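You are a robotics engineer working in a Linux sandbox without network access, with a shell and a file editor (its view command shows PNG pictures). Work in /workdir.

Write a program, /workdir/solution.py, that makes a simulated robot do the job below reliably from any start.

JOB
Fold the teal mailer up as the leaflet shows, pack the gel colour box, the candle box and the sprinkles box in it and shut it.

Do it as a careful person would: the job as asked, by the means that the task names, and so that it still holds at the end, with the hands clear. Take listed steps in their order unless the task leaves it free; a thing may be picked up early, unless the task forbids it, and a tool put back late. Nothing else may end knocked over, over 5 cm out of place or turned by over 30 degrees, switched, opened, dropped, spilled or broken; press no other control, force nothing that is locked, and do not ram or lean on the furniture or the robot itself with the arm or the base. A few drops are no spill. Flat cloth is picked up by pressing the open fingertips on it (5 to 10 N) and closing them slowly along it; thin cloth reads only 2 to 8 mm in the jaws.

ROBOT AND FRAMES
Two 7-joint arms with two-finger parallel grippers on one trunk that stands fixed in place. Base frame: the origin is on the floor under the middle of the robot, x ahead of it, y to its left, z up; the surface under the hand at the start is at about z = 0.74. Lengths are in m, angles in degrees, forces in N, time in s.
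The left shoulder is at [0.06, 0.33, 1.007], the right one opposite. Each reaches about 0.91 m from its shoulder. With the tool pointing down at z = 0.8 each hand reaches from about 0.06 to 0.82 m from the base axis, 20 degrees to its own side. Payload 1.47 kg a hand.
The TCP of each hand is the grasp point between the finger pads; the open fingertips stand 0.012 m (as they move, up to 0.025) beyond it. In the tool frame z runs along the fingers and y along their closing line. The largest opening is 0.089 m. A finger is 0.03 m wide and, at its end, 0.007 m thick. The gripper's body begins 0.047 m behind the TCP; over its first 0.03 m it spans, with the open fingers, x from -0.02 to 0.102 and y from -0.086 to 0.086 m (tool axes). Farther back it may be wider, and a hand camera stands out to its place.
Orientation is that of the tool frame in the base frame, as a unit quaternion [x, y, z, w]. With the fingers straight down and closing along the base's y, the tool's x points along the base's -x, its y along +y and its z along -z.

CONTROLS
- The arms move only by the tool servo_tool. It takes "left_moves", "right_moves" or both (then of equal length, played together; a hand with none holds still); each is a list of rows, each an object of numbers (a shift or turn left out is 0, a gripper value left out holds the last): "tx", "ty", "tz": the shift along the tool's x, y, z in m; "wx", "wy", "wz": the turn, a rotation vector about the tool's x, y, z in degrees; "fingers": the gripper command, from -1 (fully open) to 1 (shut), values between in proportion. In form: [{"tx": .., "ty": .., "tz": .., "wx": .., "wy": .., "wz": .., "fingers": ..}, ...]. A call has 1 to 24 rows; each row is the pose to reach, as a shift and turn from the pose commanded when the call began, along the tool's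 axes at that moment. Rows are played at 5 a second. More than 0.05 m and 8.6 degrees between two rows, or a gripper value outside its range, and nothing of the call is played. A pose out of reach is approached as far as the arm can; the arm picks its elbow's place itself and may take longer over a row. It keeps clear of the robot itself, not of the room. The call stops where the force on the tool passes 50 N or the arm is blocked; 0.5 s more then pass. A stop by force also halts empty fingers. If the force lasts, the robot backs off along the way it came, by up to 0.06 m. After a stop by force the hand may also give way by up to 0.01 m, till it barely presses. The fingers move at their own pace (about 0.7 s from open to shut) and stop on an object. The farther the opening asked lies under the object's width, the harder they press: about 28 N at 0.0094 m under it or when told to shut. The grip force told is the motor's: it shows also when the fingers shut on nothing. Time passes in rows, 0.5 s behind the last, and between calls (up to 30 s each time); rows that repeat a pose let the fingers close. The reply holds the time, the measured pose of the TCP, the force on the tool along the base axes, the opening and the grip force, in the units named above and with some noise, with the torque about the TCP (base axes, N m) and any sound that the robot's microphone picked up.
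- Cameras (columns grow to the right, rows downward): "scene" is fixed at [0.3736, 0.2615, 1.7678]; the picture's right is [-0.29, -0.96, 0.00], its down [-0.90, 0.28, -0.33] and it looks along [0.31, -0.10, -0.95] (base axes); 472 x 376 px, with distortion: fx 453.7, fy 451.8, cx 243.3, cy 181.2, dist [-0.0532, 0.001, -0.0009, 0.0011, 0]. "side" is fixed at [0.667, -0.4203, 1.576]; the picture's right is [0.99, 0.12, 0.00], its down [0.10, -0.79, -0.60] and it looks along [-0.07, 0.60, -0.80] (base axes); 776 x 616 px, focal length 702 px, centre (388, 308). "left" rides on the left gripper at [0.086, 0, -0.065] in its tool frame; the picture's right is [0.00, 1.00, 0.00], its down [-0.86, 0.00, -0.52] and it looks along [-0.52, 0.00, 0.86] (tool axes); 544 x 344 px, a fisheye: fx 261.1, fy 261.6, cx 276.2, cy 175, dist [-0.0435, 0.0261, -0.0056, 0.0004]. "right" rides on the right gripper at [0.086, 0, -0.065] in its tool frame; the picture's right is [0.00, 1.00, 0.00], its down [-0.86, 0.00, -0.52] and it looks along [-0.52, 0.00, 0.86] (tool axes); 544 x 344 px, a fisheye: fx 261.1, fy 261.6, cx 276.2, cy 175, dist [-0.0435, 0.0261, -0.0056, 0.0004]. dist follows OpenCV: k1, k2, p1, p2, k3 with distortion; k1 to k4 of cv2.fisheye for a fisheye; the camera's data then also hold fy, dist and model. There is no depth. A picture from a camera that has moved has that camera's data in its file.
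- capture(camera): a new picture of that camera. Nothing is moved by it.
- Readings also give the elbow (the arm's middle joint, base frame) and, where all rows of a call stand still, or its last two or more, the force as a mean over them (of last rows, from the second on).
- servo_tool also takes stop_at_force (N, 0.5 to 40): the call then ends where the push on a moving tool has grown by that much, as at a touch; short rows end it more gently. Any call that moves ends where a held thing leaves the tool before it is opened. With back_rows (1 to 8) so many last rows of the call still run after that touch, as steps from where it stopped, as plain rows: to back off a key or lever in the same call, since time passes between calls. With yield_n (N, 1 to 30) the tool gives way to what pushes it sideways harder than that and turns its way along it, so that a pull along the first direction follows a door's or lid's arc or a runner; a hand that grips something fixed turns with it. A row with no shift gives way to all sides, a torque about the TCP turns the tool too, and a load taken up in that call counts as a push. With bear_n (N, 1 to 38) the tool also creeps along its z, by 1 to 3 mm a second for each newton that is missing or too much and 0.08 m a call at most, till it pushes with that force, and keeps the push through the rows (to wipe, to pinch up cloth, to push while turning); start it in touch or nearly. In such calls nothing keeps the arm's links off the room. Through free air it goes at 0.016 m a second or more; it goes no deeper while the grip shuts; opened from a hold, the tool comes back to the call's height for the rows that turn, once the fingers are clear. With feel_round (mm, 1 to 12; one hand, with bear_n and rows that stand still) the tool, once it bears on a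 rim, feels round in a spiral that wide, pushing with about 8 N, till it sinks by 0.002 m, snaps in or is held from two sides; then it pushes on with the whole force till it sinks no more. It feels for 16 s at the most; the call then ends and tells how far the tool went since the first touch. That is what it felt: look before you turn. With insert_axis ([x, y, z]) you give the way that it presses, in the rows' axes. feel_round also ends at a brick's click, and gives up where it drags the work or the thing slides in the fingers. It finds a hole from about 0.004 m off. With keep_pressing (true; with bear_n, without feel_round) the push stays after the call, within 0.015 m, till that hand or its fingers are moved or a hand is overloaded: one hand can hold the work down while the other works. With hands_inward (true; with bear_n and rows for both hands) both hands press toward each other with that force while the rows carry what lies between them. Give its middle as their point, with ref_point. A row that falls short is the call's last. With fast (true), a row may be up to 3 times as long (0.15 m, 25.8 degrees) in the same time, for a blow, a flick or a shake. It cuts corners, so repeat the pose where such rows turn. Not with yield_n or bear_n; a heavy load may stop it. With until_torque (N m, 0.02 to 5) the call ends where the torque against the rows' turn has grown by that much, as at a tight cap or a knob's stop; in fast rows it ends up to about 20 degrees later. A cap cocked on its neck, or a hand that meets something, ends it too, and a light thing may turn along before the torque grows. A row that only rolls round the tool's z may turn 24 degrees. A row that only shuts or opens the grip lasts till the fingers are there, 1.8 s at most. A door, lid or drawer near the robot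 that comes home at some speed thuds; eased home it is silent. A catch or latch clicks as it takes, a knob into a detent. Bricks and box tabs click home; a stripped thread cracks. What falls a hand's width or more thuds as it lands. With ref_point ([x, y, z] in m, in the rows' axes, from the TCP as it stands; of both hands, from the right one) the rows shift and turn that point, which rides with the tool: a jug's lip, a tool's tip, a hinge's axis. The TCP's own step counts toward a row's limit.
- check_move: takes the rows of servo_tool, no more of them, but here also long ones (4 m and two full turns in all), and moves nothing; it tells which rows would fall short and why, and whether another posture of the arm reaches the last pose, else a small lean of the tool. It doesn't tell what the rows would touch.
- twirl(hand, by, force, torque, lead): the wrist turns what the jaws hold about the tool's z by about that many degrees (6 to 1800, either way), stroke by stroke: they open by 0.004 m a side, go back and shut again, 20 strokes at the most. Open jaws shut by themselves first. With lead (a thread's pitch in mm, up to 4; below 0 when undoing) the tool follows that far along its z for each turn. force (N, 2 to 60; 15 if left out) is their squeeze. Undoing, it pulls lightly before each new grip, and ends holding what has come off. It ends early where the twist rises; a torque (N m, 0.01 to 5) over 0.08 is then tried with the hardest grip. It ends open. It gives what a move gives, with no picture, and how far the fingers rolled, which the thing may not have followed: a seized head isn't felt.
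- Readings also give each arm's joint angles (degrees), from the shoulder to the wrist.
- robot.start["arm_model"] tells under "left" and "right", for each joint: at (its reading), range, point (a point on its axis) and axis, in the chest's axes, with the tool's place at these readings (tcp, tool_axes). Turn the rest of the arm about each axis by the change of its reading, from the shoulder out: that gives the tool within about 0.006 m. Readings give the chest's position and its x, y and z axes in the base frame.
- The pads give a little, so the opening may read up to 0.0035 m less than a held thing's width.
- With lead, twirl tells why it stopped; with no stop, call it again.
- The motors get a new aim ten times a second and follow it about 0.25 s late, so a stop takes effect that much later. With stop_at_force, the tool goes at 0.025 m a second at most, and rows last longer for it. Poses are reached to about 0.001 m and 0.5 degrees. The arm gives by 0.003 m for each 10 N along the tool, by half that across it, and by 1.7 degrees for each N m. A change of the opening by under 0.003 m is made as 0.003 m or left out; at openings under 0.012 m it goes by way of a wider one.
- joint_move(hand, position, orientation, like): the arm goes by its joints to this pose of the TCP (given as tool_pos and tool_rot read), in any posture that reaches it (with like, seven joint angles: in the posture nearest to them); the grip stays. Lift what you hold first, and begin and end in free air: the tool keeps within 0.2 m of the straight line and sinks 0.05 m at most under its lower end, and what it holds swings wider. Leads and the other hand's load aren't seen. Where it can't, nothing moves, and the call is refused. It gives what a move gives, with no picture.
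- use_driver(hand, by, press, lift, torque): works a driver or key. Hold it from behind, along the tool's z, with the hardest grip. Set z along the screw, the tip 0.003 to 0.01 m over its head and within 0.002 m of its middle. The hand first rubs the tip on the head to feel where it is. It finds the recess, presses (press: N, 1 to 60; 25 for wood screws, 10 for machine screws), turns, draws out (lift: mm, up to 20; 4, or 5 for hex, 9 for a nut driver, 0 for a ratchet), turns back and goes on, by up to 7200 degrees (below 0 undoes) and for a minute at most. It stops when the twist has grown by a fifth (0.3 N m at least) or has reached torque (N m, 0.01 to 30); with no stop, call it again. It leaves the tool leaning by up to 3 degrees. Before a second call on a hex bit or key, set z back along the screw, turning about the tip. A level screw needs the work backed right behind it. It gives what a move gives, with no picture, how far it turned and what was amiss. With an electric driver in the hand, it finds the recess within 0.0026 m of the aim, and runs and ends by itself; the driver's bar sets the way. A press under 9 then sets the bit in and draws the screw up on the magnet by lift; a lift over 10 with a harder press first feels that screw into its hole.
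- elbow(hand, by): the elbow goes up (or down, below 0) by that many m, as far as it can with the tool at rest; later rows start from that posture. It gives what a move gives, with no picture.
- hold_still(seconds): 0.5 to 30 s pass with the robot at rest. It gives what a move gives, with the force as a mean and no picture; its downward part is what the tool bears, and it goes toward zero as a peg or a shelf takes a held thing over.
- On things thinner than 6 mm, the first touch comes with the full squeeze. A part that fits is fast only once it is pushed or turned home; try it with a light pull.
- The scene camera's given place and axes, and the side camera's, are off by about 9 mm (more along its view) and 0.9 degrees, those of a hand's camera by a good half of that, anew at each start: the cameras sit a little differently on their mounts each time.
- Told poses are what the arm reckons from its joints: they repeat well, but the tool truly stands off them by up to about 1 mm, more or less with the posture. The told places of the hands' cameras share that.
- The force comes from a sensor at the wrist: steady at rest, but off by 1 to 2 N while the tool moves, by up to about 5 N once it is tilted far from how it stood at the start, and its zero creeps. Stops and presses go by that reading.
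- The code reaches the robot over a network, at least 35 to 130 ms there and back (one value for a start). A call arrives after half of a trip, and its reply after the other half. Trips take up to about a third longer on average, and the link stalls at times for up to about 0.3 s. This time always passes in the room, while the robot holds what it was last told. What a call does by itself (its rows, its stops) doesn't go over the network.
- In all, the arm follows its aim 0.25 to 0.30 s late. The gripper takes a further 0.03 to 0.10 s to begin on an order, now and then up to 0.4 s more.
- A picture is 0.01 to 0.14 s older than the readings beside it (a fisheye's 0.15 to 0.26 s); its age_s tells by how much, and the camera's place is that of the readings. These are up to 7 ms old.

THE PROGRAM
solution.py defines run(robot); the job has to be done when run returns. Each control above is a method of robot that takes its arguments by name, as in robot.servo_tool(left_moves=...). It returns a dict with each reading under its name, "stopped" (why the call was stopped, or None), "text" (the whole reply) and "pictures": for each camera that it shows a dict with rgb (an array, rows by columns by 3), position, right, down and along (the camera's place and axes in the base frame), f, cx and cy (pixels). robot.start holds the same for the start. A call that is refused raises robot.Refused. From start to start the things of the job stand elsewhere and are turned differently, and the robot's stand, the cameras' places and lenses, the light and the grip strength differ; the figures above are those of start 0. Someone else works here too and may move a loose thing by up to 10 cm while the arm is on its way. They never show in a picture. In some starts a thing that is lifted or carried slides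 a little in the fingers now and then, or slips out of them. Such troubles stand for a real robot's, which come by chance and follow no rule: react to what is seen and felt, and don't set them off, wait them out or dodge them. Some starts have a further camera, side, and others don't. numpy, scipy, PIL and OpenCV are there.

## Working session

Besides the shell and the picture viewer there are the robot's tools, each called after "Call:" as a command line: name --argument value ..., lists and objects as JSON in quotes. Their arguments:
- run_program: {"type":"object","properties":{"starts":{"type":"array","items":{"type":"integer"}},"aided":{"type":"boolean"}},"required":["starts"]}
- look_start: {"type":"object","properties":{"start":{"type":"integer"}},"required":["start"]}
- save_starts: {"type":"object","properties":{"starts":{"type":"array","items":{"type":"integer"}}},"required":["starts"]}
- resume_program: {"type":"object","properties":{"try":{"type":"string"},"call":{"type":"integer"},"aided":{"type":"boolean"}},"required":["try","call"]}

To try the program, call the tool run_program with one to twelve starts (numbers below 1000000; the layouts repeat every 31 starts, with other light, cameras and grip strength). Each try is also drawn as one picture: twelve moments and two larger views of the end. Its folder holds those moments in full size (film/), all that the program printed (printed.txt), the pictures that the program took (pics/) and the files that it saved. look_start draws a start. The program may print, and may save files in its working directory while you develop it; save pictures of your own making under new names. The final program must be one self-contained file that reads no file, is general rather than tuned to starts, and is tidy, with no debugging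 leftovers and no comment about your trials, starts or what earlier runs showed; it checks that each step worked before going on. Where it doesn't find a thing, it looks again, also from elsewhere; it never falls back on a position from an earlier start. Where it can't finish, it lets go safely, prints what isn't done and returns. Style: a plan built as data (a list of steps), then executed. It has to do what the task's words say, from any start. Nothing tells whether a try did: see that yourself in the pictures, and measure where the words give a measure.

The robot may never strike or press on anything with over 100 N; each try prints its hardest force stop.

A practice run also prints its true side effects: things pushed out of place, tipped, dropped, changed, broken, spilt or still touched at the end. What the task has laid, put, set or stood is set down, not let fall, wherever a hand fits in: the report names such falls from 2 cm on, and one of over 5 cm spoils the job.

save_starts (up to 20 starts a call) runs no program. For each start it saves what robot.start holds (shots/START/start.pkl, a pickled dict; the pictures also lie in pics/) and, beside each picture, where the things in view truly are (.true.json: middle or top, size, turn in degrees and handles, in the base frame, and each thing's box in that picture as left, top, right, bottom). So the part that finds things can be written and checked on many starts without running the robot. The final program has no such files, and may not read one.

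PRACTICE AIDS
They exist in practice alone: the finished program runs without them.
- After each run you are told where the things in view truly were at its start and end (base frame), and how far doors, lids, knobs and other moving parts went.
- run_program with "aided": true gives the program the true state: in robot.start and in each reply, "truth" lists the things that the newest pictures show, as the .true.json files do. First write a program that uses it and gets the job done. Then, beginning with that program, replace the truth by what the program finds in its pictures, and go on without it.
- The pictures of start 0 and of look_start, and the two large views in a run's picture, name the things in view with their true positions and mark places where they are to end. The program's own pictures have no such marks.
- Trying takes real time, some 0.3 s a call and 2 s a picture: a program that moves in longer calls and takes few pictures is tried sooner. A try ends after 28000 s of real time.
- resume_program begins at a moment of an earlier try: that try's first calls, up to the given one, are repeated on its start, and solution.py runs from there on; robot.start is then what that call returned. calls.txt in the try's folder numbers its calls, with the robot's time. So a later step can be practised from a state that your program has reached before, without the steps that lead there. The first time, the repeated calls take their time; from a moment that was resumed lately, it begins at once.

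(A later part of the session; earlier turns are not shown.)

View /workdir/v/a.png

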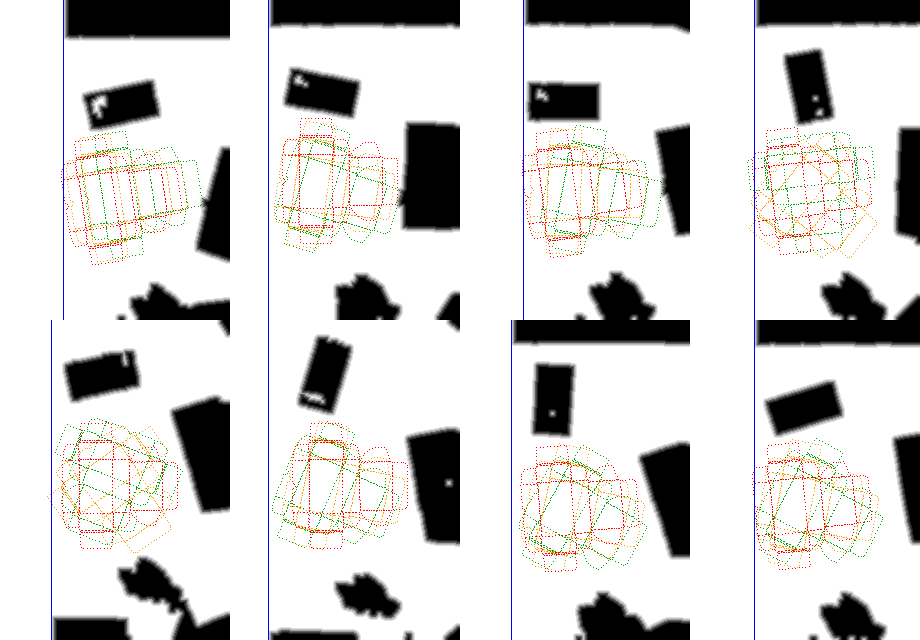

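```bash
cd /workdir/src; ls -la; wc -l *.py; cat mk; echo; cat rs; echo; cat a_core.py
```

```text
total 160
drwxr-xr-x 2 agent agent  4096 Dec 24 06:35 .
drwxr-xr-x 9 agent agent  4096 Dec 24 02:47 ..
-rw-r--r-- 1 agent agent 11860 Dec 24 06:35 a_core.py
-rw-r--r-- 1 agent agent  4569 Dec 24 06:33 b_1model.py
-rw-r--r-- 1 agent agent 11078 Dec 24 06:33 b_2vision.py
-rw-r--r-- 1 agent agent  6714 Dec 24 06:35 b_3things.py
-rw-r--r-- 1 agent agent  8096 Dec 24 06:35 b_4bench.py
-rw-r--r-- 1 agent agent 25915 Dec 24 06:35 c_job.py
-rw-r--r-- 1 agent agent  4678 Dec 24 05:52 clear.py
-rw-r--r-- 1 agent agent  4346 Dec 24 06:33 d_dev.py
-rwxr-xr-x 1 agent agent   624 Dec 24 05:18 dv
-rw-r--r-- 1 agent agent  2724 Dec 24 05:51 e_truth.py
-rw-r--r-- 1 agent agent   511 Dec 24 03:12 edit.py
-rw-r--r-- 1 agent agent  5710 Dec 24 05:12 fake.py
-rwxr-xr-x 1 agent agent   501 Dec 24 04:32 jl
-rwxr-xr-x 1 agent agent    61 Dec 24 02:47 last
-rwxr-xr-x 1 agent agent   174 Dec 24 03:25 lg
-rwxr-xr-x 1 agent agent   221 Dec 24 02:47 mk
-rwxr-xr-x 1 agent agent   745 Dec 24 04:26 mos
-rwxr-xr-x 1 agent agent   588 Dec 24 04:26 rs
-rwxr-xr-x 1 agent agent   191 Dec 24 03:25 sm
-rwxr-xr-x 1 agent agent   815 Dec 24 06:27 sw
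-rw-r--r-- 1 agent agent  1728 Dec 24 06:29 vlib.py
-rw-r--r-- 1 agent agent   681 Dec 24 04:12 x.py
  275 a_core.py
  101 b_1model.py
  220 b_2vision.py
  126 b_3things.py
  165 b_4bench.py
  514 c_job.py
   84 clear.py
   71 d_dev.py
   36 e_truth.py
   10 edit.py
   81 fake.py
   29 vlib.py
   10 x.py
 1722 total
#!/bin/bash
# usage: mk "args of dev_run"
cd /workdir/src; cat a_core.py $(ls b_*.py 2>/dev/null) c_job.py ../dev/model0.py d_dev.py e_truth.py > ../solution.py; echo "def run(robot): dev_run(robot,$1)" >> ../solution.py

#!/usr/bin/env python3
# usage: rs rundir call first last  (step names or numbers) [extra dev_run args]
import sys,pickle,os,numpy as np
run,call,first,last=sys.argv[1:5];extra=sys.argv[5:] 
D=[d for d in pickle.load(open(f'/workdir/runs/{run}/data.pkl','rb')) if d[0]>int(call)] or [pickle.load(open(f'/workdir/runs/{run}/data.pkl','rb'))[-1]]
aim={k:[np.asarray(x).tolist() for x in v] for k,v in D[0][3].items()}
os.system(f'/workdir/src/mk "{first},{last},offset={call},aim={aim},{",".join(extra)}"')
if os.environ.get('X'): os.system('cat /workdir/src/x.py >> /workdir/solution.py')

"""Fold the teal mailer, pack three small boxes in it and shut it.

Lengths are in mm, angles in degrees and forces in N. The mailer's frame has its origin on the
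table under the middle of the floor panel, X to the right, Y toward the lid and Z up.
"""
import re
import time
from collections import namedtuple
from contextlib import suppress

import cv2
import numpy as np
from scipy.ndimage import map_coordinates
from scipy.optimize import least_squares
from scipy.spatial.transform import Rotation

X, Y, Z = np.eye(3)
LEFT, RIGHT = -1, 1
HAND = {LEFT: "left", RIGHT: "right"}
OPEN = 89.0
TABLE = 740.0
JOINT_GIVE = np.array([0.3, 1.0, 1.5, 1.1, 0.5, 0.7, 0.0])  # mrad for each N m

Pose = namedtuple("Pose", "p R width")


class Failed(Exception):
    """A step did not work."""


def require(condition, complaint):
    if not condition:
        raise Failed(complaint)


# ---------------------------------------------------------------------------------- geometry

def unit(v):
    v = np.asarray(v, float)
    return v / np.linalg.norm(v)


def rot(axis, degrees):
    return Rotation.from_rotvec(unit(axis) * np.radians(degrees)).as_matrix()


def turn_between(A, B):
    """The rotation vector, in degrees and in A's axes, that takes A to B."""
    return Rotation.from_matrix(A.T @ B).as_rotvec(degrees=True)


def cos_sin(degrees):
    return np.cos(np.radians(degrees)), np.sin(np.radians(degrees))


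def wrap(degrees, period=360):
    return (degrees + period / 2) % period - period / 2


def attitude(camera=Y, right=0.0, front=0.0):
    """Fingers down and the camera toward `camera`, then the wrist leant to the right and the front."""
    x = unit(camera)
    return rot(Y, right) @ rot(X, front) @ np.stack([x, np.cross(-Z, x), -Z], axis=1)


def tip_reach(width):
    """How far the fingertips stand beyond the TCP at this opening."""
    return np.sqrt(55.0 ** 2 - (width / 2 - 9) ** 2) - 30.04


class Frame:
    """A place and heading on the table."""

    def __init__(self, x, y, yaw):
        self.origin, self.yaw, self.R = np.array([x, y, TABLE]), yaw, rot(Z, yaw)

    def to_base(self, points):
        return np.asarray(points, float) @ self.R.T + self.origin

    def to_local(self, points):
        return (np.asarray(points, float) - self.origin) @ self.R

    def pose(self, tip, R, width=0.0, finger=0, edge=0):
        """The tool pose that puts a point of the fingertips at `tip`.

        `finger` (-1, 0, 1 along the tool's y) picks a pad or the middle between the two, and
        `edge` (along the tool's x) picks a corner of the tip or its middle.
        """
        R = self.R @ R
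        return Pose(self.to_base(tip) - R @ [15.5 * edge, finger * width / 2, tip_reach(width)], R, width)

    def touching(self, point, normal, R):
        """The tool pose in which the shut fingertips touch the card at `point`, from the side of `normal`."""
        reach = CARD / 2 + 15.5 * abs(normal @ R[:, 0]) + 7 * abs(normal @ R[:, 1])
        return self.pose(point + reach * normal, R)

    def turned(self, pose, pivot, axis, degrees):
        """`pose` carried round an axis of this frame."""
        Q, pivot = rot(self.R @ axis, degrees), self.to_base(pivot)
        return Pose(pivot + Q @ (pose.p - pivot), Q @ pose.R, pose.width)

    def carried(self, pose, other):
        """`pose` as it stands once this frame has been moved onto `other`."""
        return Pose(other.to_base(self.to_local(pose.p)), other.R @ self.R.T @ pose.R, pose.width)


BASE = Frame(0, 0, 0)


def shifted(pose, by, width=None):
    return Pose(pose.p + by, pose.R, pose.width if width is None else width)


def backed(pose, distance):
    return shifted(pose, -distance * pose.R[:, 2])


# -------------------------------------------------------------------------------------- arms

class Chain:
    """The kinematics of one arm, from the model that the robot gives."""

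    def __init__(self, start, hand):
        model = start["arm_model"][hand]
        chest, at = np.array(start["chest axes"]), np.array(start["chest position"])
        self.q0 = np.array(model["at"])
        self.low, self.high = np.array(model["range"]).T
        self.points = (np.array(model["point"]) @ chest + at) * 1000
        self.axes = np.array([unit(a @ chest) for a in np.array(model["axis"])])
        self.p0 = (np.array(model["tcp"]) @ chest + at) * 1000
        self.R0 = Rotation.from_quat(start[hand + "_tool_rot"]).as_matrix()

    def forward(self, q):
        """The tool's place and axes, and how its place and turn follow each joint."""
        R, t, points, axes = np.eye(3), np.zeros(3), [], []
        turns = Rotation.from_rotvec(self.axes * np.radians(q - self.q0)[:, None]).as_matrix()
        for axis, point, Q in zip(self.axes, self.points, turns):
            points.append(R @ point + t)
            axes.append(R @ axis)
            t, R = t + R @ (point - Q @ point), R @ Q
        p = R @ self.p0 + t
        return p, R @ self.R0, np.cross(axes, p - points).T, np.array(axes).T

    def solve(self, pose, q, rounds=60, elbow_up=0.05):
        """Joint angles for `pose` from the guess `q`, and by how much they miss it."""
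        for _ in range(rounds):
            p, R, moves, turns = self.forward(q)
            error = np.r_[(pose.p - p) / 1000, 0.3 * Rotation.from_matrix(pose.R @ R.T).as_rotvec()]
            J = np.r_[moves / 1000, 0.3 * turns, elbow_up * np.eye(7)[2:3]]
            wanted = np.r_[error, -elbow_up * np.radians(q[2])]
            change = np.degrees(np.linalg.solve(J.T @ J + 1e-4 * np.eye(7), J.T @ wanted))
            if np.abs(change).max() < 0.01:
                break
            q = q + change * min(1, 15 / np.abs(change).max())
        return q, np.linalg.norm(error) * 1000

    def posture(self, pose):
        """The plain elbow-up posture for `pose`, and by how much it misses it."""
        wrist = backed(pose, 250).p - self.points[0]
        q = np.array([np.degrees(np.arctan2(wrist[1], wrist[0])) * self.axes[0, 2], 10, 0, 110, 0, 60, 0])
        R = self.forward(q)[1]
        roll = np.degrees(np.arctan2(R[:, 1] @ pose.R[:, 0], R[:, 0] @ pose.R[:, 0]))
        q[6] = roll * np.sign(self.axes[6] @ self.R0[:, 2])
        q, miss = self.solve(pose, q)
        q[::2] = wrap(q[::2])
        return q, miss


class Arms:
    """Both arms, driven through lists of poses in the base frame."""

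    def __init__(self, robot):
        self.robot, self.reading = robot, robot.start
        self.chain = {side: Chain(robot.start, name) for side, name in HAND.items()}
        self.aim = {side: self.measured(side) for side in HAND}
        self.zero = {side: np.zeros(3) for side in HAND}
        self.heard = ""

    def read(self, side, what):
        return np.array(self.reading[f"{HAND[side]}_{what}"], float)

    def width(self, side):
        return float(self.read(side, "grip_width")) * 1000

    def measured(self, side):
        R = Rotation.from_quat(self.read(side, "tool_rot")).as_matrix()
        return Pose(self.read(side, "tool_pos") * 1000, R, self.width(side))

    def take_aim_from_readings(self, *sides):
        for side in sides:
            self.aim[side] = self.measured(side)._replace(width=self.aim[side].width)

    def tare(self, side):
        self.zero[side] = self.read(side, "force")

    def force(self, side):
        return self.read(side, "force") - self.zero[side]

    def give(self, side, force):
        """How far an arm yields to this force on its tool."""
        levers = self.chain[side].forward(self.read(side, "joint angles"))[2] / 1000
        return levers * JOINT_GIVE @ levers.T @ force + 0.12 * force

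    def row(self, side, pose):
        aim = self.aim[side]
        values = np.r_[aim.R.T @ (pose.p - aim.p) / 1000, turn_between(aim.R, pose.R),
                       np.clip(1 - 2 * pose.width / OPEN, -1, 1)]
        return dict(zip(("tx", "ty", "tz", "wx", "wy", "wz", "fingers"), map(float, values)))

    def subdivide(self, ways, step, turn):
        """Paths of equal length through each hand's poses, in rows of at most `step` and `turn`."""
        paths = {side: [self.aim[side]] for side in ways}
        for i in range(max(map(len, ways.values()))):
            legs = {side: (paths[side][-1], way[min(i, len(way) - 1)]) for side, way in ways.items()}
            rows = max(max(np.linalg.norm(b.p - a.p) / step, np.linalg.norm(turn_between(a.R, b.R)) / turn)
                       for a, b in legs.values())
            for side, (a, b) in legs.items():
                twist = turn_between(a.R, b.R)
                for f in np.linspace(0, 1, max(1, int(np.ceil(rows - 1e-6))) + 1)[1:]:
                    R = a.R @ Rotation.from_rotvec(twist * f, degrees=True).as_matrix()
                    paths[side].append(Pose(a.p + f * (b.p - a.p), R, a.width + f * (b.width - a.width)))
        return {side: path[1:] for side, path in paths.items()}

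    def move(self, ways, step=48.0, turn=8.4, carrying=False):
        """Take each hand in `ways` through its pose or list of poses, all in time with each other.

        A call also stops when card slides off the fingers, or when a jolt reaches the hand that holds
        still. Then both hands go on to where they were meant to be.
        """
        ways = {side: way if isinstance(way, list) else [way] for side, way in ways.items()}
        harmless = [HAND[side] + " hand" for side in HAND if side not in ways] + ["held thing left"] * (not carrying)
        stops = 0
        while all(ways.values()):
            paths = self.subdivide(ways, step, turn)
            self.reading = self.robot.servo_tool(
                **{HAND[side] + "_moves": [self.row(side, pose) for pose in path[:20]] for side, path in paths.items()})
            self.heard += self.reading["text"]
            self.aim.update({side: path[:20][-1] for side, path in paths.items()})
            ways = {side: path[20:] for side, path in paths.items()}
            stopped = self.reading["stopped"]
            if stopped:
                row, stops = re.search(r"row (\d+)", stopped), stops + 1
                ways = {side: paths[side][int(row[1]) - 1:] if row and side in paths else [self.aim[side]] for side in HAND}
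                self.take_aim_from_readings(*HAND)
                require(row and stops < 4 and any(words in stopped for words in harmless), stopped)
            elif "out of reach" in self.reading["text"]:
                short = max(np.linalg.norm(self.aim[side].p - self.measured(side).p) for side in paths)
                self.take_aim_from_readings(*paths)
                require(short < 8, "a pose is out of reach")

    def feel(self, side, pose, force):
        """Go slowly toward `pose`, and tell whether the hand met this force on the way."""
        rows = [self.row(side, between) for between in self.subdivide({side: [pose]}, 3, 3)[side]]
        self.reading = self.robot.servo_tool(**{HAND[side] + "_moves": rows}, stop_at_force=force)
        self.aim[side] = pose
        if self.reading["stopped"]:
            self.take_aim_from_readings(*HAND)
        return bool(self.reading["stopped"])

    def travel(self, side, pose):
        """Go to a pose in free air by the joints, ending in the plain posture."""
        chain = self.chain[side]
        like = np.clip(chain.posture(pose)[0], chain.low, chain.high)
        try:
            self.reading = self.robot.joint_move(
                hand=HAND[side], position=(pose.p / 1000).tolist(),
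                orientation=Rotation.from_matrix(pose.R).as_quat().tolist(), like=like.tolist())
        except self.robot.Refused:
            self.move({side: pose})
            return
        self.take_aim_from_readings(side)
        require(not self.reading["stopped"], self.reading["stopped"])

    def wait(self, seconds):
        self.reading = self.robot.hold_still(seconds=float(seconds))
```

```bash
cd /workdir/src; cat b_1model.py b_2vision.py
```

```text
# ------------------------------------------------------------------------------------ mailer

FRONT, BACK = -1, 1
CARD = 3.0
HALF_LENGTH, HALF_DEPTH, HEIGHT = 108.3, 66.5, 68.3

Panel = namedtuple("Panel", "parent way hinge outline")


def mirrored(half, axis):
    """An outline made of `half` and its mirror image, with coordinate `axis` turned round."""
    half = np.array(half, float)
    return np.r_[half, (half * np.where(np.arange(2) == axis, -1, 1))[::-1]]


def cutting_pattern():
    """The panels of the flat blank: what each hangs on, which way it points, its crease and outline."""
    panels = {
        "floor": Panel(None, Y, 0, mirrored([(108.3, -66.5), (108.3, 66.5)], 0)),
        ("wall", FRONT): Panel("floor", -Y, 66.5, mirrored(
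            [(105, -66.5), (105, -134.3), (11, -134.3), (9, -127.5), (3.5, -123.8)], 0)),
        ("wall", BACK): Panel("floor", Y, 66.5, mirrored([(105, 66.5), (105, 134.8)], 0)),
        "lid": Panel(("wall", BACK), Y, 134.8, mirrored([(96.5, 134.8), (96.5, 264.5)], 0)),
        "flap": Panel("lid", Y, 264.5, mirrored(
            [(93, 264.5), (93, 309), (90.7, 317.5), (84.5, 323.7), (76, 326)], 0)),
    }
    ear = np.array([(105, 132.7), (141.5, 130.5), (166.5, 117), (166.5, 74.5), (163, 70.3), (105, 70.3)])
    wing = np.array([(96.3, 137), (105, 138), (120, 146), (135, 161), (147, 178), (156, 193), (156, 237), (96.3, 258)])
    for side in (LEFT, RIGHT):
        for end in (FRONT, BACK):
            panels["ear", side, end] = Panel(("wall", end), side * X, 105, ear * [side, end])
        panels["wing", side] = Panel("lid", side * X, 96.3, wing * [side, 1])
        parent = "floor"
        for name, (x0, y0), (x1, y1) in (("outer", (108.3, 68.5), (176.2, 68.5)), ("top", (176.2, 64.5), (183.1, 64.5)),
                                         ("inner", (183.1, 64.5), (249.7, 61.5))):
            panels[name, side] = Panel(parent, side * X, x0, mirrored([(side * x0, y0), (side * x1, y1)], 1))
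            parent = name, side
    return panels


PANELS = cutting_pattern()


def folded(angles):
    """For each panel, the turn and shift that take it from the flat blank to where these folds put it.

    The angle "tilt" tips the floor up round its front crease.
    """
    def hinged(way, distance, angle):
        Q, hinge = rot(np.cross(way, Z), angle), distance * way + CARD / 2 * Z
        return Q, hinge - Q @ hinge

    R, t = hinged(Y, -HALF_DEPTH, angles.get("tilt", 0))
    lift = HEIGHT * max(0, cos_sin(angles.get("tilt", 0) - angles.get(("wall", FRONT), 0))[1])
    places = {None: (R, t + lift * Z)}
    for name, panel in PANELS.items():
        R, t = places[panel.parent]
        if angles.get(name):
            Q, shift = hinged(panel.way, panel.hinge, angles[name])
            R, t = R @ Q, t + R @ shift
        places[name] = R, t
    return places


def trace(outline, spacing):
    """Points along a closed outline, and the outline's direction at each."""
    points, ways = [], []
    for a, b in zip(outline, np.roll(outline, -1, axis=0)):
        count = int(np.linalg.norm(b - a) / spacing) + 1
        points += [a + (b - a) * (i + 0.5) / count for i in range(count)]
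        ways += [unit(b - a)] * count
    return np.array(points), np.array(ways)


class Shape:
    """The edges of all panels, as points."""

    def __init__(self, spacing=7):
        traces = [trace(panel.outline, spacing) for panel in PANELS.values()]
        self.panel = np.concatenate([[i] * len(points) for i, (points, _) in enumerate(traces)])
        points, ways = map(np.concatenate, zip(*traces))
        self.points, self.ways = np.c_[points, np.full(len(points), CARD / 2)], np.c_[ways, np.zeros(len(ways))]

    def place(self, frame, angles):
        """Where the points are, in the middle of the card, with the edge's direction and the card's normal."""
        places = folded(angles)
        R, t = (np.array([places[name][i] for name in PANELS])[self.panel] for i in (0, 1))
        return (frame.to_base(np.einsum("nij,nj->ni", R, self.points) + t),
                np.einsum("nij,nj->ni", R, self.ways) @ frame.R.T, R[:, :, 2] @ frame.R.T)

    def inside(self, angles):
        """Points spread over the faces of the panels, in the mailer's frame."""
        points = self.place(BASE, angles)[0] - BASE.origin
        middles = np.array([points[self.panel == i].mean(0) for i in range(len(PANELS))])[self.panel]
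        share = np.resize([0.85, 0.7, 0.4, 0.85, 0.6], len(points))[:, None]
        return (middles + share * (points - middles))[::3]


SHAPE = Shape()


# ------------------------------------------------------------------------------------ vision

WOOD = np.array([1.0, 0.80, 0.58])  # the tint to which every camera's picture of the table is balanced
MOUNT_DOUBT = [7, 7, 9, 0.7, 0.7, 0.7]


class View:
    """One picture, the place it was taken from, and what colour each pixel is."""

    def __init__(self, name, picture):
        self.name, self.picture = name, picture
        self.rgb = picture["rgb"].astype(np.float32)
        self.focal = np.array([picture["f"], picture.get("fy", picture["f"])])
        self.centre = np.array([picture["cx"], picture["cy"]])
        self.correct(np.zeros(6))

    def correct(self, error):
        """Allow for the camera sitting off its told place by this shift and turn, in its own axes."""
        told = Rotation.from_matrix(np.array([self.picture[axis] for axis in ("right", "down", "along")]).T)
        self.position = np.array(self.picture["position"]) * 1000 + told.apply(error[:3])
        self.axes = (told * Rotation.from_rotvec(error[3:], degrees=True)).as_matrix()

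    def project(self, points):
        x, y, z = np.moveaxis((points - self.position) @ self.axes, -1, 0)
        if self.picture.get("model") == "fisheye":
            r = np.hypot(x, y) + 1e-9
            theta = np.arctan2(r, z)
            scale = theta * np.polyval([*self.picture["dist"][::-1], 1], np.minimum(theta, 1.2) ** 2) / r
            x, y = x * scale, y * scale
        else:
            k1, k2, p1, p2, k3 = self.picture.get("dist", np.zeros(5))
            x, y = x / z, y / z
            r2 = np.minimum(x * x + y * y, 0.7)
            scale = 1 + r2 * (k1 + r2 * (k2 + r2 * k3))
            x, y = (x * scale + 2 * p1 * x * y + p2 * (r2 + 2 * x * x),
                    y * scale + p1 * (r2 + 2 * y * y) + 2 * p2 * x * y)
        return np.stack([x, y], -1) * self.focal + self.centre

    def table_tint(self):
        """The median colour of the wood in view."""
        spots = np.stack(np.meshgrid(np.arange(380, 800, 6), np.arange(-400, 600, 6), [TABLE]), -1)
        colours = sample(self.rgb, self.project(spots)).reshape(-1, 3)
        red, green, blue = colours.T
        wooden = (red > 1.1 * green) & (green > 1.15 * blue) & (blue > 25) & (red < 253)
        require(wooden.sum() > 200, f"the {self.name} camera does not show the table")
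        return np.median(colours[wooden], axis=0)

    def classify(self, tint):
        """Balance the colours by the table's tint, and mark teal card and bare wood."""
        self.balanced = cv2.GaussianBlur(self.rgb, (0, 0), 0.6) * np.float32(WOOD / tint)
        red, green, blue = np.moveaxis(self.balanced, -1, 0)
        self.contrast = green - red
        self.teal = (green > 1.25 * red + 0.015) & (blue > 1.1 * red)
        self.wood = (green < 0.9 * red) & (green > 0.68 * red) & (blue < 0.76 * red) & (blue > 0.38 * red) & (red > 0.2)
        self.merit = np.float32(self.teal) - self.wood


class Eyes:
    """The cameras that every start has, with the tint and the mounting error of each."""

    CAMERAS = "scene", "left", "right"

    def __init__(self, robot):
        self.robot, self.tints = robot, {}
        self.mounts = {name: np.zeros(6) for name in self.CAMERAS}

    def shoot(self, cameras=CAMERAS):
        time.sleep(0.3)  # a picture is older than the pose that comes with it
        return [View(name, self.robot.capture(camera=name)["pictures"][name]) for name in cameras]

    def learn_tints(self, views):
        self.tints = {name: np.median([view.table_tint() for view in views if view.name == name], axis=0)
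                      for name in self.CAMERAS}

    def develop(self, views):
        for view in views:
            view.correct(self.mounts[view.name])
            view.classify(self.tints[view.name])
        return views

    def views(self, cameras=CAMERAS):
        return self.develop(self.shoot(cameras))


def sample(image, pixels):
    """The image's values at these pixel places, interpolated, and 0 outside it."""
    if image.ndim == 3:
        return np.stack([sample(image[..., channel], pixels) for channel in range(3)], -1)
    return map_coordinates(np.float32(image), [pixels[..., 1], pixels[..., 0]], order=1)


def facing(view, points, normals):
    """Points in the middle of the card, moved onto the face that the camera sees."""
    return points + CARD / 2 * normals * np.sign(np.sum((view.position - points) * normals, axis=1))[:, None]


def cover(view, pixels):
    """The part of the picture that the mailer covers, given the pixels of its edge points."""
    covered = np.zeros(view.teal.shape, np.uint8)
    for i in range(len(PANELS)):
        cv2.fillPoly(covered, [np.int32(pixels[SHAPE.panel == i] * 8)], 1, shift=3)
    return covered


def silhouette(view, frame, angles):
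    """The edge points on the mailer's outline in this view: number, pixel, outward direction and pixels per mm."""
    points, ways, normals = SHAPE.place(frame, angles)
    points = facing(view, points, normals)
    pixels = view.project(points)
    along = view.project(points + ways) - pixels
    out = along[:, ::-1] * [1, -1] / (np.linalg.norm(along, axis=1, keepdims=True) + 1e-9)
    covered = cover(view, pixels)
    side = sample(covered, pixels - 2.5 * out) - sample(covered, pixels + 2.5 * out)
    in_view = np.all((pixels > 4) & (pixels < np.array(covered.shape[::-1]) - 5), axis=1)
    on = np.flatnonzero((np.abs(side) > 0.9) & in_view)
    scale = view.focal[0] / np.linalg.norm(points[on] - view.position, axis=1)
    return on, pixels[on], out[on] * np.sign(side[on])[:, None], scale


def match_edges(view, frame, angles, reach):
    """For the outline's points, the nearest place within `reach` mm where teal gives way to wood."""
    on, pixels, out, scale = silhouette(view, frame, angles)
    steps = np.arange(-60, 61)
    lines = pixels[:, None] + steps[:, None] * out[:, None]
    teal, wood = sample(view.teal, lines) > 0.5, sample(view.wood, lines) > 0.5
    beyond = np.minimum(np.arange(len(steps)) + np.int32(3.5 + CARD * scale)[:, None], len(steps) - 1)
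    edges = teal & np.roll(teal, 2, axis=1) & ~np.roll(teal, -1, axis=1) & np.take_along_axis(wood, beyond, axis=1)
    distance = np.where(edges, np.abs(steps + 0.5), np.inf)
    found = distance.min(axis=1, initial=np.inf) < np.minimum(1.5 + reach * scale, 48)
    on, out, scale = on[found], out[found], scale[found]
    rough = pixels[found] + (steps[distance[found].argmin(axis=1)] + 0.5)[:, None] * out
    across = sample(view.contrast, rough[:, None] + np.linspace(-2.5, 2.5, 11)[:, None] * out[:, None])
    share = np.clip((across - across[:, -1:]) / np.maximum(across[:, :1] - across[:, -1:], 1e-3), 0, 1)
    return on, rough + (share.sum(axis=1) / 2 - 2.75)[:, None] * out, out, scale


def agreement(views, frame, angles):
    """The share of the visible outline that the pictures bear out."""
    good = bad = 0
    for view in views:
        _, pixels, out, scale = silhouette(view, frame, angles)
        step = (1.5 + 3 * scale)[:, None] * out
        good += np.sum(sample(view.teal, pixels - step) * sample(view.wood, pixels + 1.5 * step) > 0.5)
        bad += np.sum(sample(view.wood, pixels - step) + sample(view.teal, pixels + step) > 0.5)
    return good / max(good + bad, 80)


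def fit(views, frame, angles, doubts, reach, mounts=None):
    """Fit the mailer's place and the folds named in `doubts` to its outline in the views.

    `doubts` tells how far each value may be off. With `mounts`, the cameras' mounting errors are
    fitted as well, and updated there. The result is the frame and the folds.
    """
    names = list(doubts)
    known = {"x": frame.origin[0], "y": frame.origin[1], "yaw": frame.yaw, **angles}
    cameras = list(mounts or ())
    prior = np.r_[[known.get(name, 0) for name in names], np.zeros(6 * len(cameras))]
    spread = np.concatenate([list(doubts.values())] + [MOUNT_DOUBT] * len(cameras))
    values = np.concatenate([prior[:len(names)]] + [mounts[camera] for camera in cameras])

    def unpack(values):
        for i, camera in enumerate(cameras):
            mounts[camera] = values[len(names) + 6 * i:][:6]
        for view in views if cameras else ():
            view.correct(mounts[view.name])
        state = {**known, **dict(zip(names, values))}
        return Frame(state.pop("x"), state.pop("y"), state.pop("yaw")), state

    def misses(values, matches):
        points, _, normals = SHAPE.place(*unpack(values))
        return np.concatenate([
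            np.sum((view.project(facing(view, points[on], normals[on])) - edge) * out, axis=1) / np.hypot(0.5, 0.6 * scale)
            for view, (on, edge, out, scale) in zip(views, matches)])

    for span in np.r_[reach, np.geomspace(reach, 2, 8), 2]:
        matches = [match_edges(view, *unpack(values), span) for view in views]
        miss = misses(values, matches)
        slopes = np.array([misses(values + 0.05 * step, matches) - miss for step in np.eye(len(values))]).T / 0.05
        change = np.zeros(len(values))
        for _ in range(4):
            weights = 0.25 / (1 + ((miss + slopes @ change) / (0.5 * span + 0.5)) ** 2)
            change = np.linalg.solve(slopes.T * weights @ slopes + np.diag(spread ** -2.0),
                                     (prior - values) / spread ** 2 - slopes.T @ (weights * miss))
        values = values + change
    return unpack(values)


def search(views, frame, angles, distance, turn):
    """The place within this distance and turn of `frame` where the mailer best covers the teal in the views."""
    inside = SHAPE.inside(angles)
    shifts = np.stack(np.meshgrid(*[np.linspace(-distance, distance, 25)] * 2, [0]), -1).reshape(-1, 1, 3)
    options = []
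    for yaw in frame.yaw + np.arange(-turn, turn + 1, 6):
        points = Frame(*frame.origin[:2], yaw).to_base(inside) + shifts
        score = sum(sample(view.merit, view.project(points)).mean(axis=1) for view in views)
        options.append((score.max(), *(frame.origin + shifts[score.argmax(), 0])[:2], yaw))
    return Frame(*max(options)[1:])


def scan(views, frame, angles, fold):
    """The angle of one fold at which the mailer best covers the teal; a hidden fold keeps its angle."""
    guess = angles.get(fold, 0)

    def merit(angle):
        points = SHAPE.place(frame, {**angles, fold: angle})[0]
        return sum(np.sum(view.merit * cover(view, view.project(points))) for view in views) - abs(angle - guess)

    return max(np.arange(wrap(guess, 7) - 7, 105, 7), key=merit)


def track(views, frame, angles, changed, fixed):
    """Follow the mailer from a guess: how well the result agrees with the views, its frame and its folds."""
    for scanned in ((), changed) if changed else ((),):
        for fold in scanned:
            angles = {**angles, fold: scan(views, frame, angles, fold)}
        doubts = {"x": 8, "y": 8, "yaw": 3, **{fold: 5 for fold, angle in angles.items() if angle and fold not in fixed}}
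        frame, fitted = fit(views, frame, angles, doubts, 14)
    return agreement(views, frame, fitted), frame, fitted
```

```bash
cd /workdir/src; cat b_3things.py b_4bench.py
```

```text
# ------------------------------------------------------------------------------- small boxes

Item = namedtuple("Item", "length width height colour")
ITEMS = {
    "gel colour box": Item(95, 50, 18, "white"),
    "candle box": Item(90, 46, 19, "yellow"),
    "sprinkles box": Item(80, 52, 20, "pink"),
}
BOARD = 8.0


def print_colours(view):
    """Where the picture is white, yellow and pink."""
    red, green, blue = np.moveaxis(view.balanced, -1, 0)
    yellow = (blue < 0.68 * green) & (green - blue > 2.1 * (red - green)) & (green < 1.1 * red) & (red > 0.3)
    pink = (red > 1.15 * green) & (blue > green) & (blue < red) & (red > 0.3)
    white = (blue > 0.84 * green) & (green > 0.9 * red) & (green < 1.15 * red) & (green > 0.5)
    return {"white": white, "yellow": yellow, "pink": pink}


def patches(view, colour):
    """The convex outlines of the patches of this colour, each with and without the glare beside it."""
    colours = print_colours(view)
    others = np.any([mask for name, mask in colours.items() if name not in (colour, "white")], axis=0)
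    brightness = view.balanced[..., 1]
    masks = ([colours[colour] & (brightness > least) for least in (0.5, 0.65, 0.85)] if colour == "white"
             else [colours[colour], colours[colour] | (brightness > 0.85) & ~view.wood])
    for mask in masks:
        mask = cv2.morphologyEx(np.uint8(mask), cv2.MORPH_OPEN, np.ones((3, 3)))
        mask = cv2.morphologyEx(mask, cv2.MORPH_CLOSE, np.ones((7, 7)))
        for contour in cv2.findContours(mask, cv2.RETR_EXTERNAL, cv2.CHAIN_APPROX_SIMPLE)[0]:
            hull = cv2.convexHull(contour)[:, 0]
            if cv2.contourArea(hull) > 400:
                within = cv2.fillConvexPoly(np.zeros_like(mask), hull, 1) > 0
                if colours[colour][within].mean() > max(0.25, 3 * others[within].mean()):
                    yield hull


def box_edges(item):
    """Points along the upper and lower edges of a small box."""
    corners = mirrored([(item.length / 2, -item.width / 2), (item.length / 2, item.width / 2)], 0)
    ring = np.r_[corners, trace(corners, 20)[0]]
    return np.concatenate([np.c_[ring, np.full(len(ring), z)] for z in (0, item.height)])


def locate(view, item, foot, near, distance):
    """Where the box lies within this distance of `near`, given the height of its underside; None if it is not seen."""
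    offsets = np.stack(np.meshgrid(*[np.linspace(-distance, distance, 61)] * 2, [0]), -1).reshape(-1, 3)
    spots = [*near[:2], TABLE + foot + item.height] + offsets
    pixels, edges = view.project(spots), box_edges(item) + foot * Z
    ways = np.array(cos_sin(np.arange(0, 360, 10)))
    best, least = None, 2.5

    def misses(place, hull):
        scale = view.focal[0] / np.linalg.norm(Frame(*place).to_base(foot * Z) - view.position)
        gaps = (view.project(Frame(*place).to_base(edges)) @ ways).max(axis=0) - (hull @ ways).max(axis=0)
        return (gaps - np.clip(gaps.mean(), -1.5, 1.5)) / scale

    for hull in patches(view, item.colour):
        nearest = np.linalg.norm(pixels - (hull.min(axis=0) + hull.max(axis=0)) / 2, axis=1).argmin()
        if cv2.pointPolygonTest(hull, tuple(pixels[nearest]), False) < 0:
            continue
        guess = min(([*spots[nearest, :2], yaw] for yaw in range(0, 180, 15)), key=lambda place: np.abs(misses(place, hull)).mean())
        if np.abs(misses(guess, hull)).mean() < 14:
            result = least_squares(misses, guess, args=(hull,), loss="soft_l1")
            if np.abs(result.fun).mean() < least:
                best, least = Frame(*result.x), np.abs(result.fun).mean()
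    locate.least=least
    return best


def footing(view, item, place):
    """The height of what the box lies on, by what shows round it: the table, the mailer or the board."""
    ring = view.project(place.to_base(box_edges(item) * [1.2, 1.4, 0] + BOARD / 2 * Z))
    if sample(view.teal, ring).mean() > 0.5:
        return CARD
    return 0 if sample(view.wood, ring).mean() > 0.75 else BOARD


# ------------------------------------------------------------------------- room on the table

class Room:
    """The table's front edge, and how far each spot is from the other things on the table."""

    CORNER, CELL = np.array([100, -500]), 4

    def __init__(self, views, frame):
        x, y = np.meshgrid(*(corner + self.CELL * np.arange(count) for corner, count in zip(self.CORNER, (230, 320))))
        spots = np.stack([x, y, np.full(x.shape, TABLE)], -1)
        rises = sum(np.median(np.diff(-sample(view.contrast, view.project(spots[100:250])), axis=1), axis=0) for view in views)
        self.edge = x[0, 20 + np.convolve(rises, [1, 2, 1], "same")[20:85].argmax()] + self.CELL / 2
        free = np.zeros(x.shape, np.uint8)
        outline = self.cells(SHAPE.place(frame, {})[0])
        for i in range(len(PANELS)):
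            cv2.fillPoly(free, [np.int32(outline[SHAPE.panel == i])], 1)
        bare = sum(sample(cv2.erode(np.uint8(view.wood), np.ones((3, 3))), view.project(spots)) for view in views) > 1.5
        free |= cv2.morphologyEx(np.uint8(bare), cv2.MORPH_OPEN, np.ones((3, 3)))
        free = cv2.morphologyEx(free | (x < self.edge + 10), cv2.MORPH_CLOSE, np.ones((5, 5)))
        self.clearance = self.CELL * (cv2.distanceTransform(free, cv2.DIST_L2, 5) - cv2.distanceTransform(1 - free, cv2.DIST_L2, 5))

    def cells(self, points):
        return (points[..., :2] - self.CORNER) / self.CELL

    def crowding(self, frames, footprint):
        """By how much the footprint comes too near other things, at the worst of these places."""
        points = np.concatenate([frame.to_base(footprint) for frame in frames])
        return max(0, 15 - sample(self.clearance, self.cells(points)).min())

    def choose(self, options, footprint):
        """The best of these (frame, drawback) pairs that has room for the footprint."""
        return min(options, key=lambda option: option[1] + 10 * self.crowding([option[0]], footprint))[0]

    def path(self, start, goal, footprint):
        """Places on the way from `start` to `goal`, bowed aside as far as is needed to pass other things."""
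        def bowed(bow):
            return [Frame(*(start.origin + f * (goal.origin - start.origin))[:2] + np.sin(np.pi * f) * np.array(bow),
                          start.yaw + f * wrap(goal.yaw - start.yaw)) for f in np.linspace(0.1, 1, 10)]

        def drawback(bow):
            frames = bowed(bow)
            overhang = max(0, self.edge + 90 - min(frame.origin[0] for frame in frames))
            return np.hypot(*bow) + 10 * (self.crowding(frames, footprint) + overhang)

        return bowed(min(((dx, dy) for dx in range(-80, 81, 20) for dy in range(-80, 81, 20)), key=drawback))


# ----------------------------------------------------------------------- handling the mailer

TILTED, HOLDING = attitude(front=26), attitude(-Y, front=8)

SURVEY = [  # where the two hands look from: x, y, height and the heading of the camera
    ((340, 330, 190, -150), (330, -90, 250, 170)),
    ((560, 360, 240, 25), (550, -40, 170, -20)),
    ((400, 420, 250, 120), (440, -110, 240, -100)),
]


def overhead(x, y, height, heading):
    return BASE.pose([x, y, height], attitude(rot(Z, heading) @ X), OPEN)


class Bench:
    """What is known of the mailer, and the moves that many steps share."""

    def __init__(self, robot):
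        self.arms, self.eyes = Arms(robot), Eyes(robot)
        self.frame = self.room = self.holder = None
        self.angles, self.locked = {}, set()

    def angle(self, *fold):
        return self.angles.get(fold if len(fold) > 1 else fold[0], 0)

    def look(self, *changed):
        """Bring the mailer's place and folds up to date, and tell how far it has moved."""
        views, before = self.eyes.views(), self.frame
        result = track(views, before, self.angles, changed, self.locked)
        if result[0] < 0.8:
            elsewhere = track(views, search(views, before, self.angles, 130, 42), self.angles, changed, self.locked)
            result = elsewhere if elsewhere[0] > result[0] + 0.1 else result
        require(result[0] > 0.5, "the mailer does not look as it should")
        _, self.frame, self.angles = result
        return np.linalg.norm(self.frame.origin - before.origin) + 2 * abs(wrap(self.frame.yaw - before.yaw))

    def confirm(self, fold, expected, least):
        """Check by sight that a fold has stayed."""
        self.angles[fold] = expected
        self.look(fold)
        require(self.angles[fold] >= least, f"the fold {fold} stands at only {self.angles[fold]:.0f} degrees")

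    def at(self, *args):
        return self.frame.pose(*args)

    def go(self, side, way, **pace):
        self.arms.move({side: way}, **pace)

    def beside(self, pose, by):
        return shifted(pose, self.frame.R @ by)

    def raised(self, side, by, width=None):
        return shifted(self.arms.aim[side], self.frame.R @ by, width)

    def behind(self, panel, point, angles, R):
        """The pose that touches the outer face of `panel`, at this point of the flat blank, under these folds."""
        turn, shift = folded({**self.angles, **angles})[panel]
        return self.frame.touching(turn @ [*point, CARD / 2] + shift, -turn[:, 2], R)

    def outward(self, side, point):
        """The level direction from a shoulder to a point."""
        return unit((point - self.arms.chain[side].points[0]) * [1, 1, 0])

    def approach(self, side, way):
        """Follow `way()` to just short of the mailer, and anew if the mailer then turns out to stand elsewhere."""
        for _ in range(3):
            self.go(side, way())
            self.arms.tare(side)
            if self.look() < 10:
                return
        raise Failed("the mailer does not stay in place")

    def press_harder(self, side, force):
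        """Shift the aim of a hand that is in touch, so that it presses straight down with this force."""
        missing = force * Z - self.arms.force(side)
        self.go(side, [shifted(self.arms.aim[side], -self.arms.give(side, missing))] * 3, step=4)

    def bear_down(self, side, touch, force):
        """From just above `touch`, press straight down there and stay."""
        self.go(side, [touch] + [shifted(touch, -self.arms.give(side, force * Z) - Z)] * 3, step=7)
        for _ in range(5):
            if abs(self.arms.force(side)[2] - force) < 0.2 * force:
                return
            self.press_harder(side, force)
        require(self.arms.force(side)[2] > 0.6 * force, "the hand did not come to bear on the mailer")

    def pin(self, side, spot, R, force, over=100):
        """Pin the card to the table at `spot`, coming over from where the hand is at this height."""
        def touch(height):
            return shifted(self.frame.touching(np.r_[spot, CARD / 2], Z, R), height * Z)

        self.approach(side, lambda: [self.raised(side, max(0, touch(over).p[2] - self.arms.aim[side].p[2]) * Z),
                                     touch(over), touch(22)])
        self.bear_down(side, touch(0), force)
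        require(self.arms.measured(side).p[2] < touch(6).p[2], "the card does not lie on the table")
        self.holder = side

    def pinch(self, side, grip, thickness):
        self.go(side, [grip] * 3, step=20)
        require(abs(self.arms.width(side) - thickness) < 0.6 * thickness, "the fingers missed the card")

    def clamp(self, side, y, z, thickness, R=HOLDING):
        """Pinch what stands upright at this side of the floor, from above."""
        self.approach(side, lambda: backed(self.at([side * 105, y, z], R, 50), 95 - z))
        self.go(side, [backed(self.at([side * 105, y, z], R, 40), depth) for depth in (80 - z, 0)], step=20)
        self.pinch(side, self.at([side * 105, y, z], R), thickness)
        self.holder = side

    def let_go(self, side):
        here = self.arms.measured(side)._replace(width=35)
        self.go(side, [here._replace(width=self.arms.aim[side].width), here, here, backed(here, 85)])
        if self.holder == side:
            self.holder = None

    def turn_hand(self, side, R):
        """Go up and aside into free air and take a new attitude there, in the arm's plain posture."""
        aim = self.arms.aim[side]
        aside = self.at([side * 290, -20, 200], attitude(aim.R[:, 0] @ self.frame.R * [1, 1, 0]), aim.width)
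        self.go(side, [shifted(aim, max(0, aside.p[2] - aim.p[2]) * Z), aside])
        self.arms.travel(side, aside._replace(R=self.frame.R @ R))

    def footprint(self):
        """The low parts of the mailer, with room for a finger beside each side wall that is still to be raised."""
        points = SHAPE.place(BASE, self.angles)[0][::2] - BASE.origin
        fingers = [(side * 272, y, 0) for side in HAND for y in (-30, 0, 30) if ("outer", side) not in self.locked]
        return np.array([*points[points[:, 2] < 40], *fingers])

    def room_near(self, x, y, yaw):
        return self.room.choose([(Frame(x + dx, y + dy, yaw), abs(dx) + dy / 2)
                                 for dx in range(-30, 31, 10) for dy in range(0, 151, 10)], self.footprint())

    def slide(self, side, goal):
        """Take the mailer, which this hand has hold of, over the table to `goal`."""
        path = self.room.path(self.frame, goal, self.footprint())
        self.go(side, [self.frame.carried(self.arms.aim[side], frame) for frame in path], step=20, turn=5)
        self.frame = goal

    def withdraw(self):
        """Let go of everything without dropping it, and take both hands up and aside."""
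        self.holder = None
        self.angles.pop("tilt", None)
        for side in sorted(HAND, key=lambda side: np.linalg.norm(self.arms.read(side, "force"))):
            with suppress(Failed, self.arms.robot.Refused):
                self.go(side, self.arms.measured(side)._replace(width=self.arms.aim[side].width))
                width = self.arms.width(side)
                for _ in range(3 * (width > max(40, self.arms.aim[side].width + 5))):
                    if self.arms.feel(side, shifted(self.arms.aim[side], -65 * Z), 3):
                        break
                here = self.arms.aim[side]._replace(width=min(OPEN, width + 14) if width > 1.5 else 0)
                low = here.p[2] < TABLE + 190
                self.go(side, [here, here, backed(here, 90 * low)], step=20)
        for side, stand in zip(HAND, SURVEY[-1]):
            with suppress(Failed, self.arms.robot.Refused):
                if self.frame:
                    self.turn_hand(side, attitude())
                self.arms.travel(side, overhead(*stand))

    def take_stock(self):
        """See anew where the mailer is and how all its folds stand."""
        if self.frame:
            loose = [fold for fold in PANELS if fold != "floor" and fold not in self.locked]
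            self.look(*loose)
```

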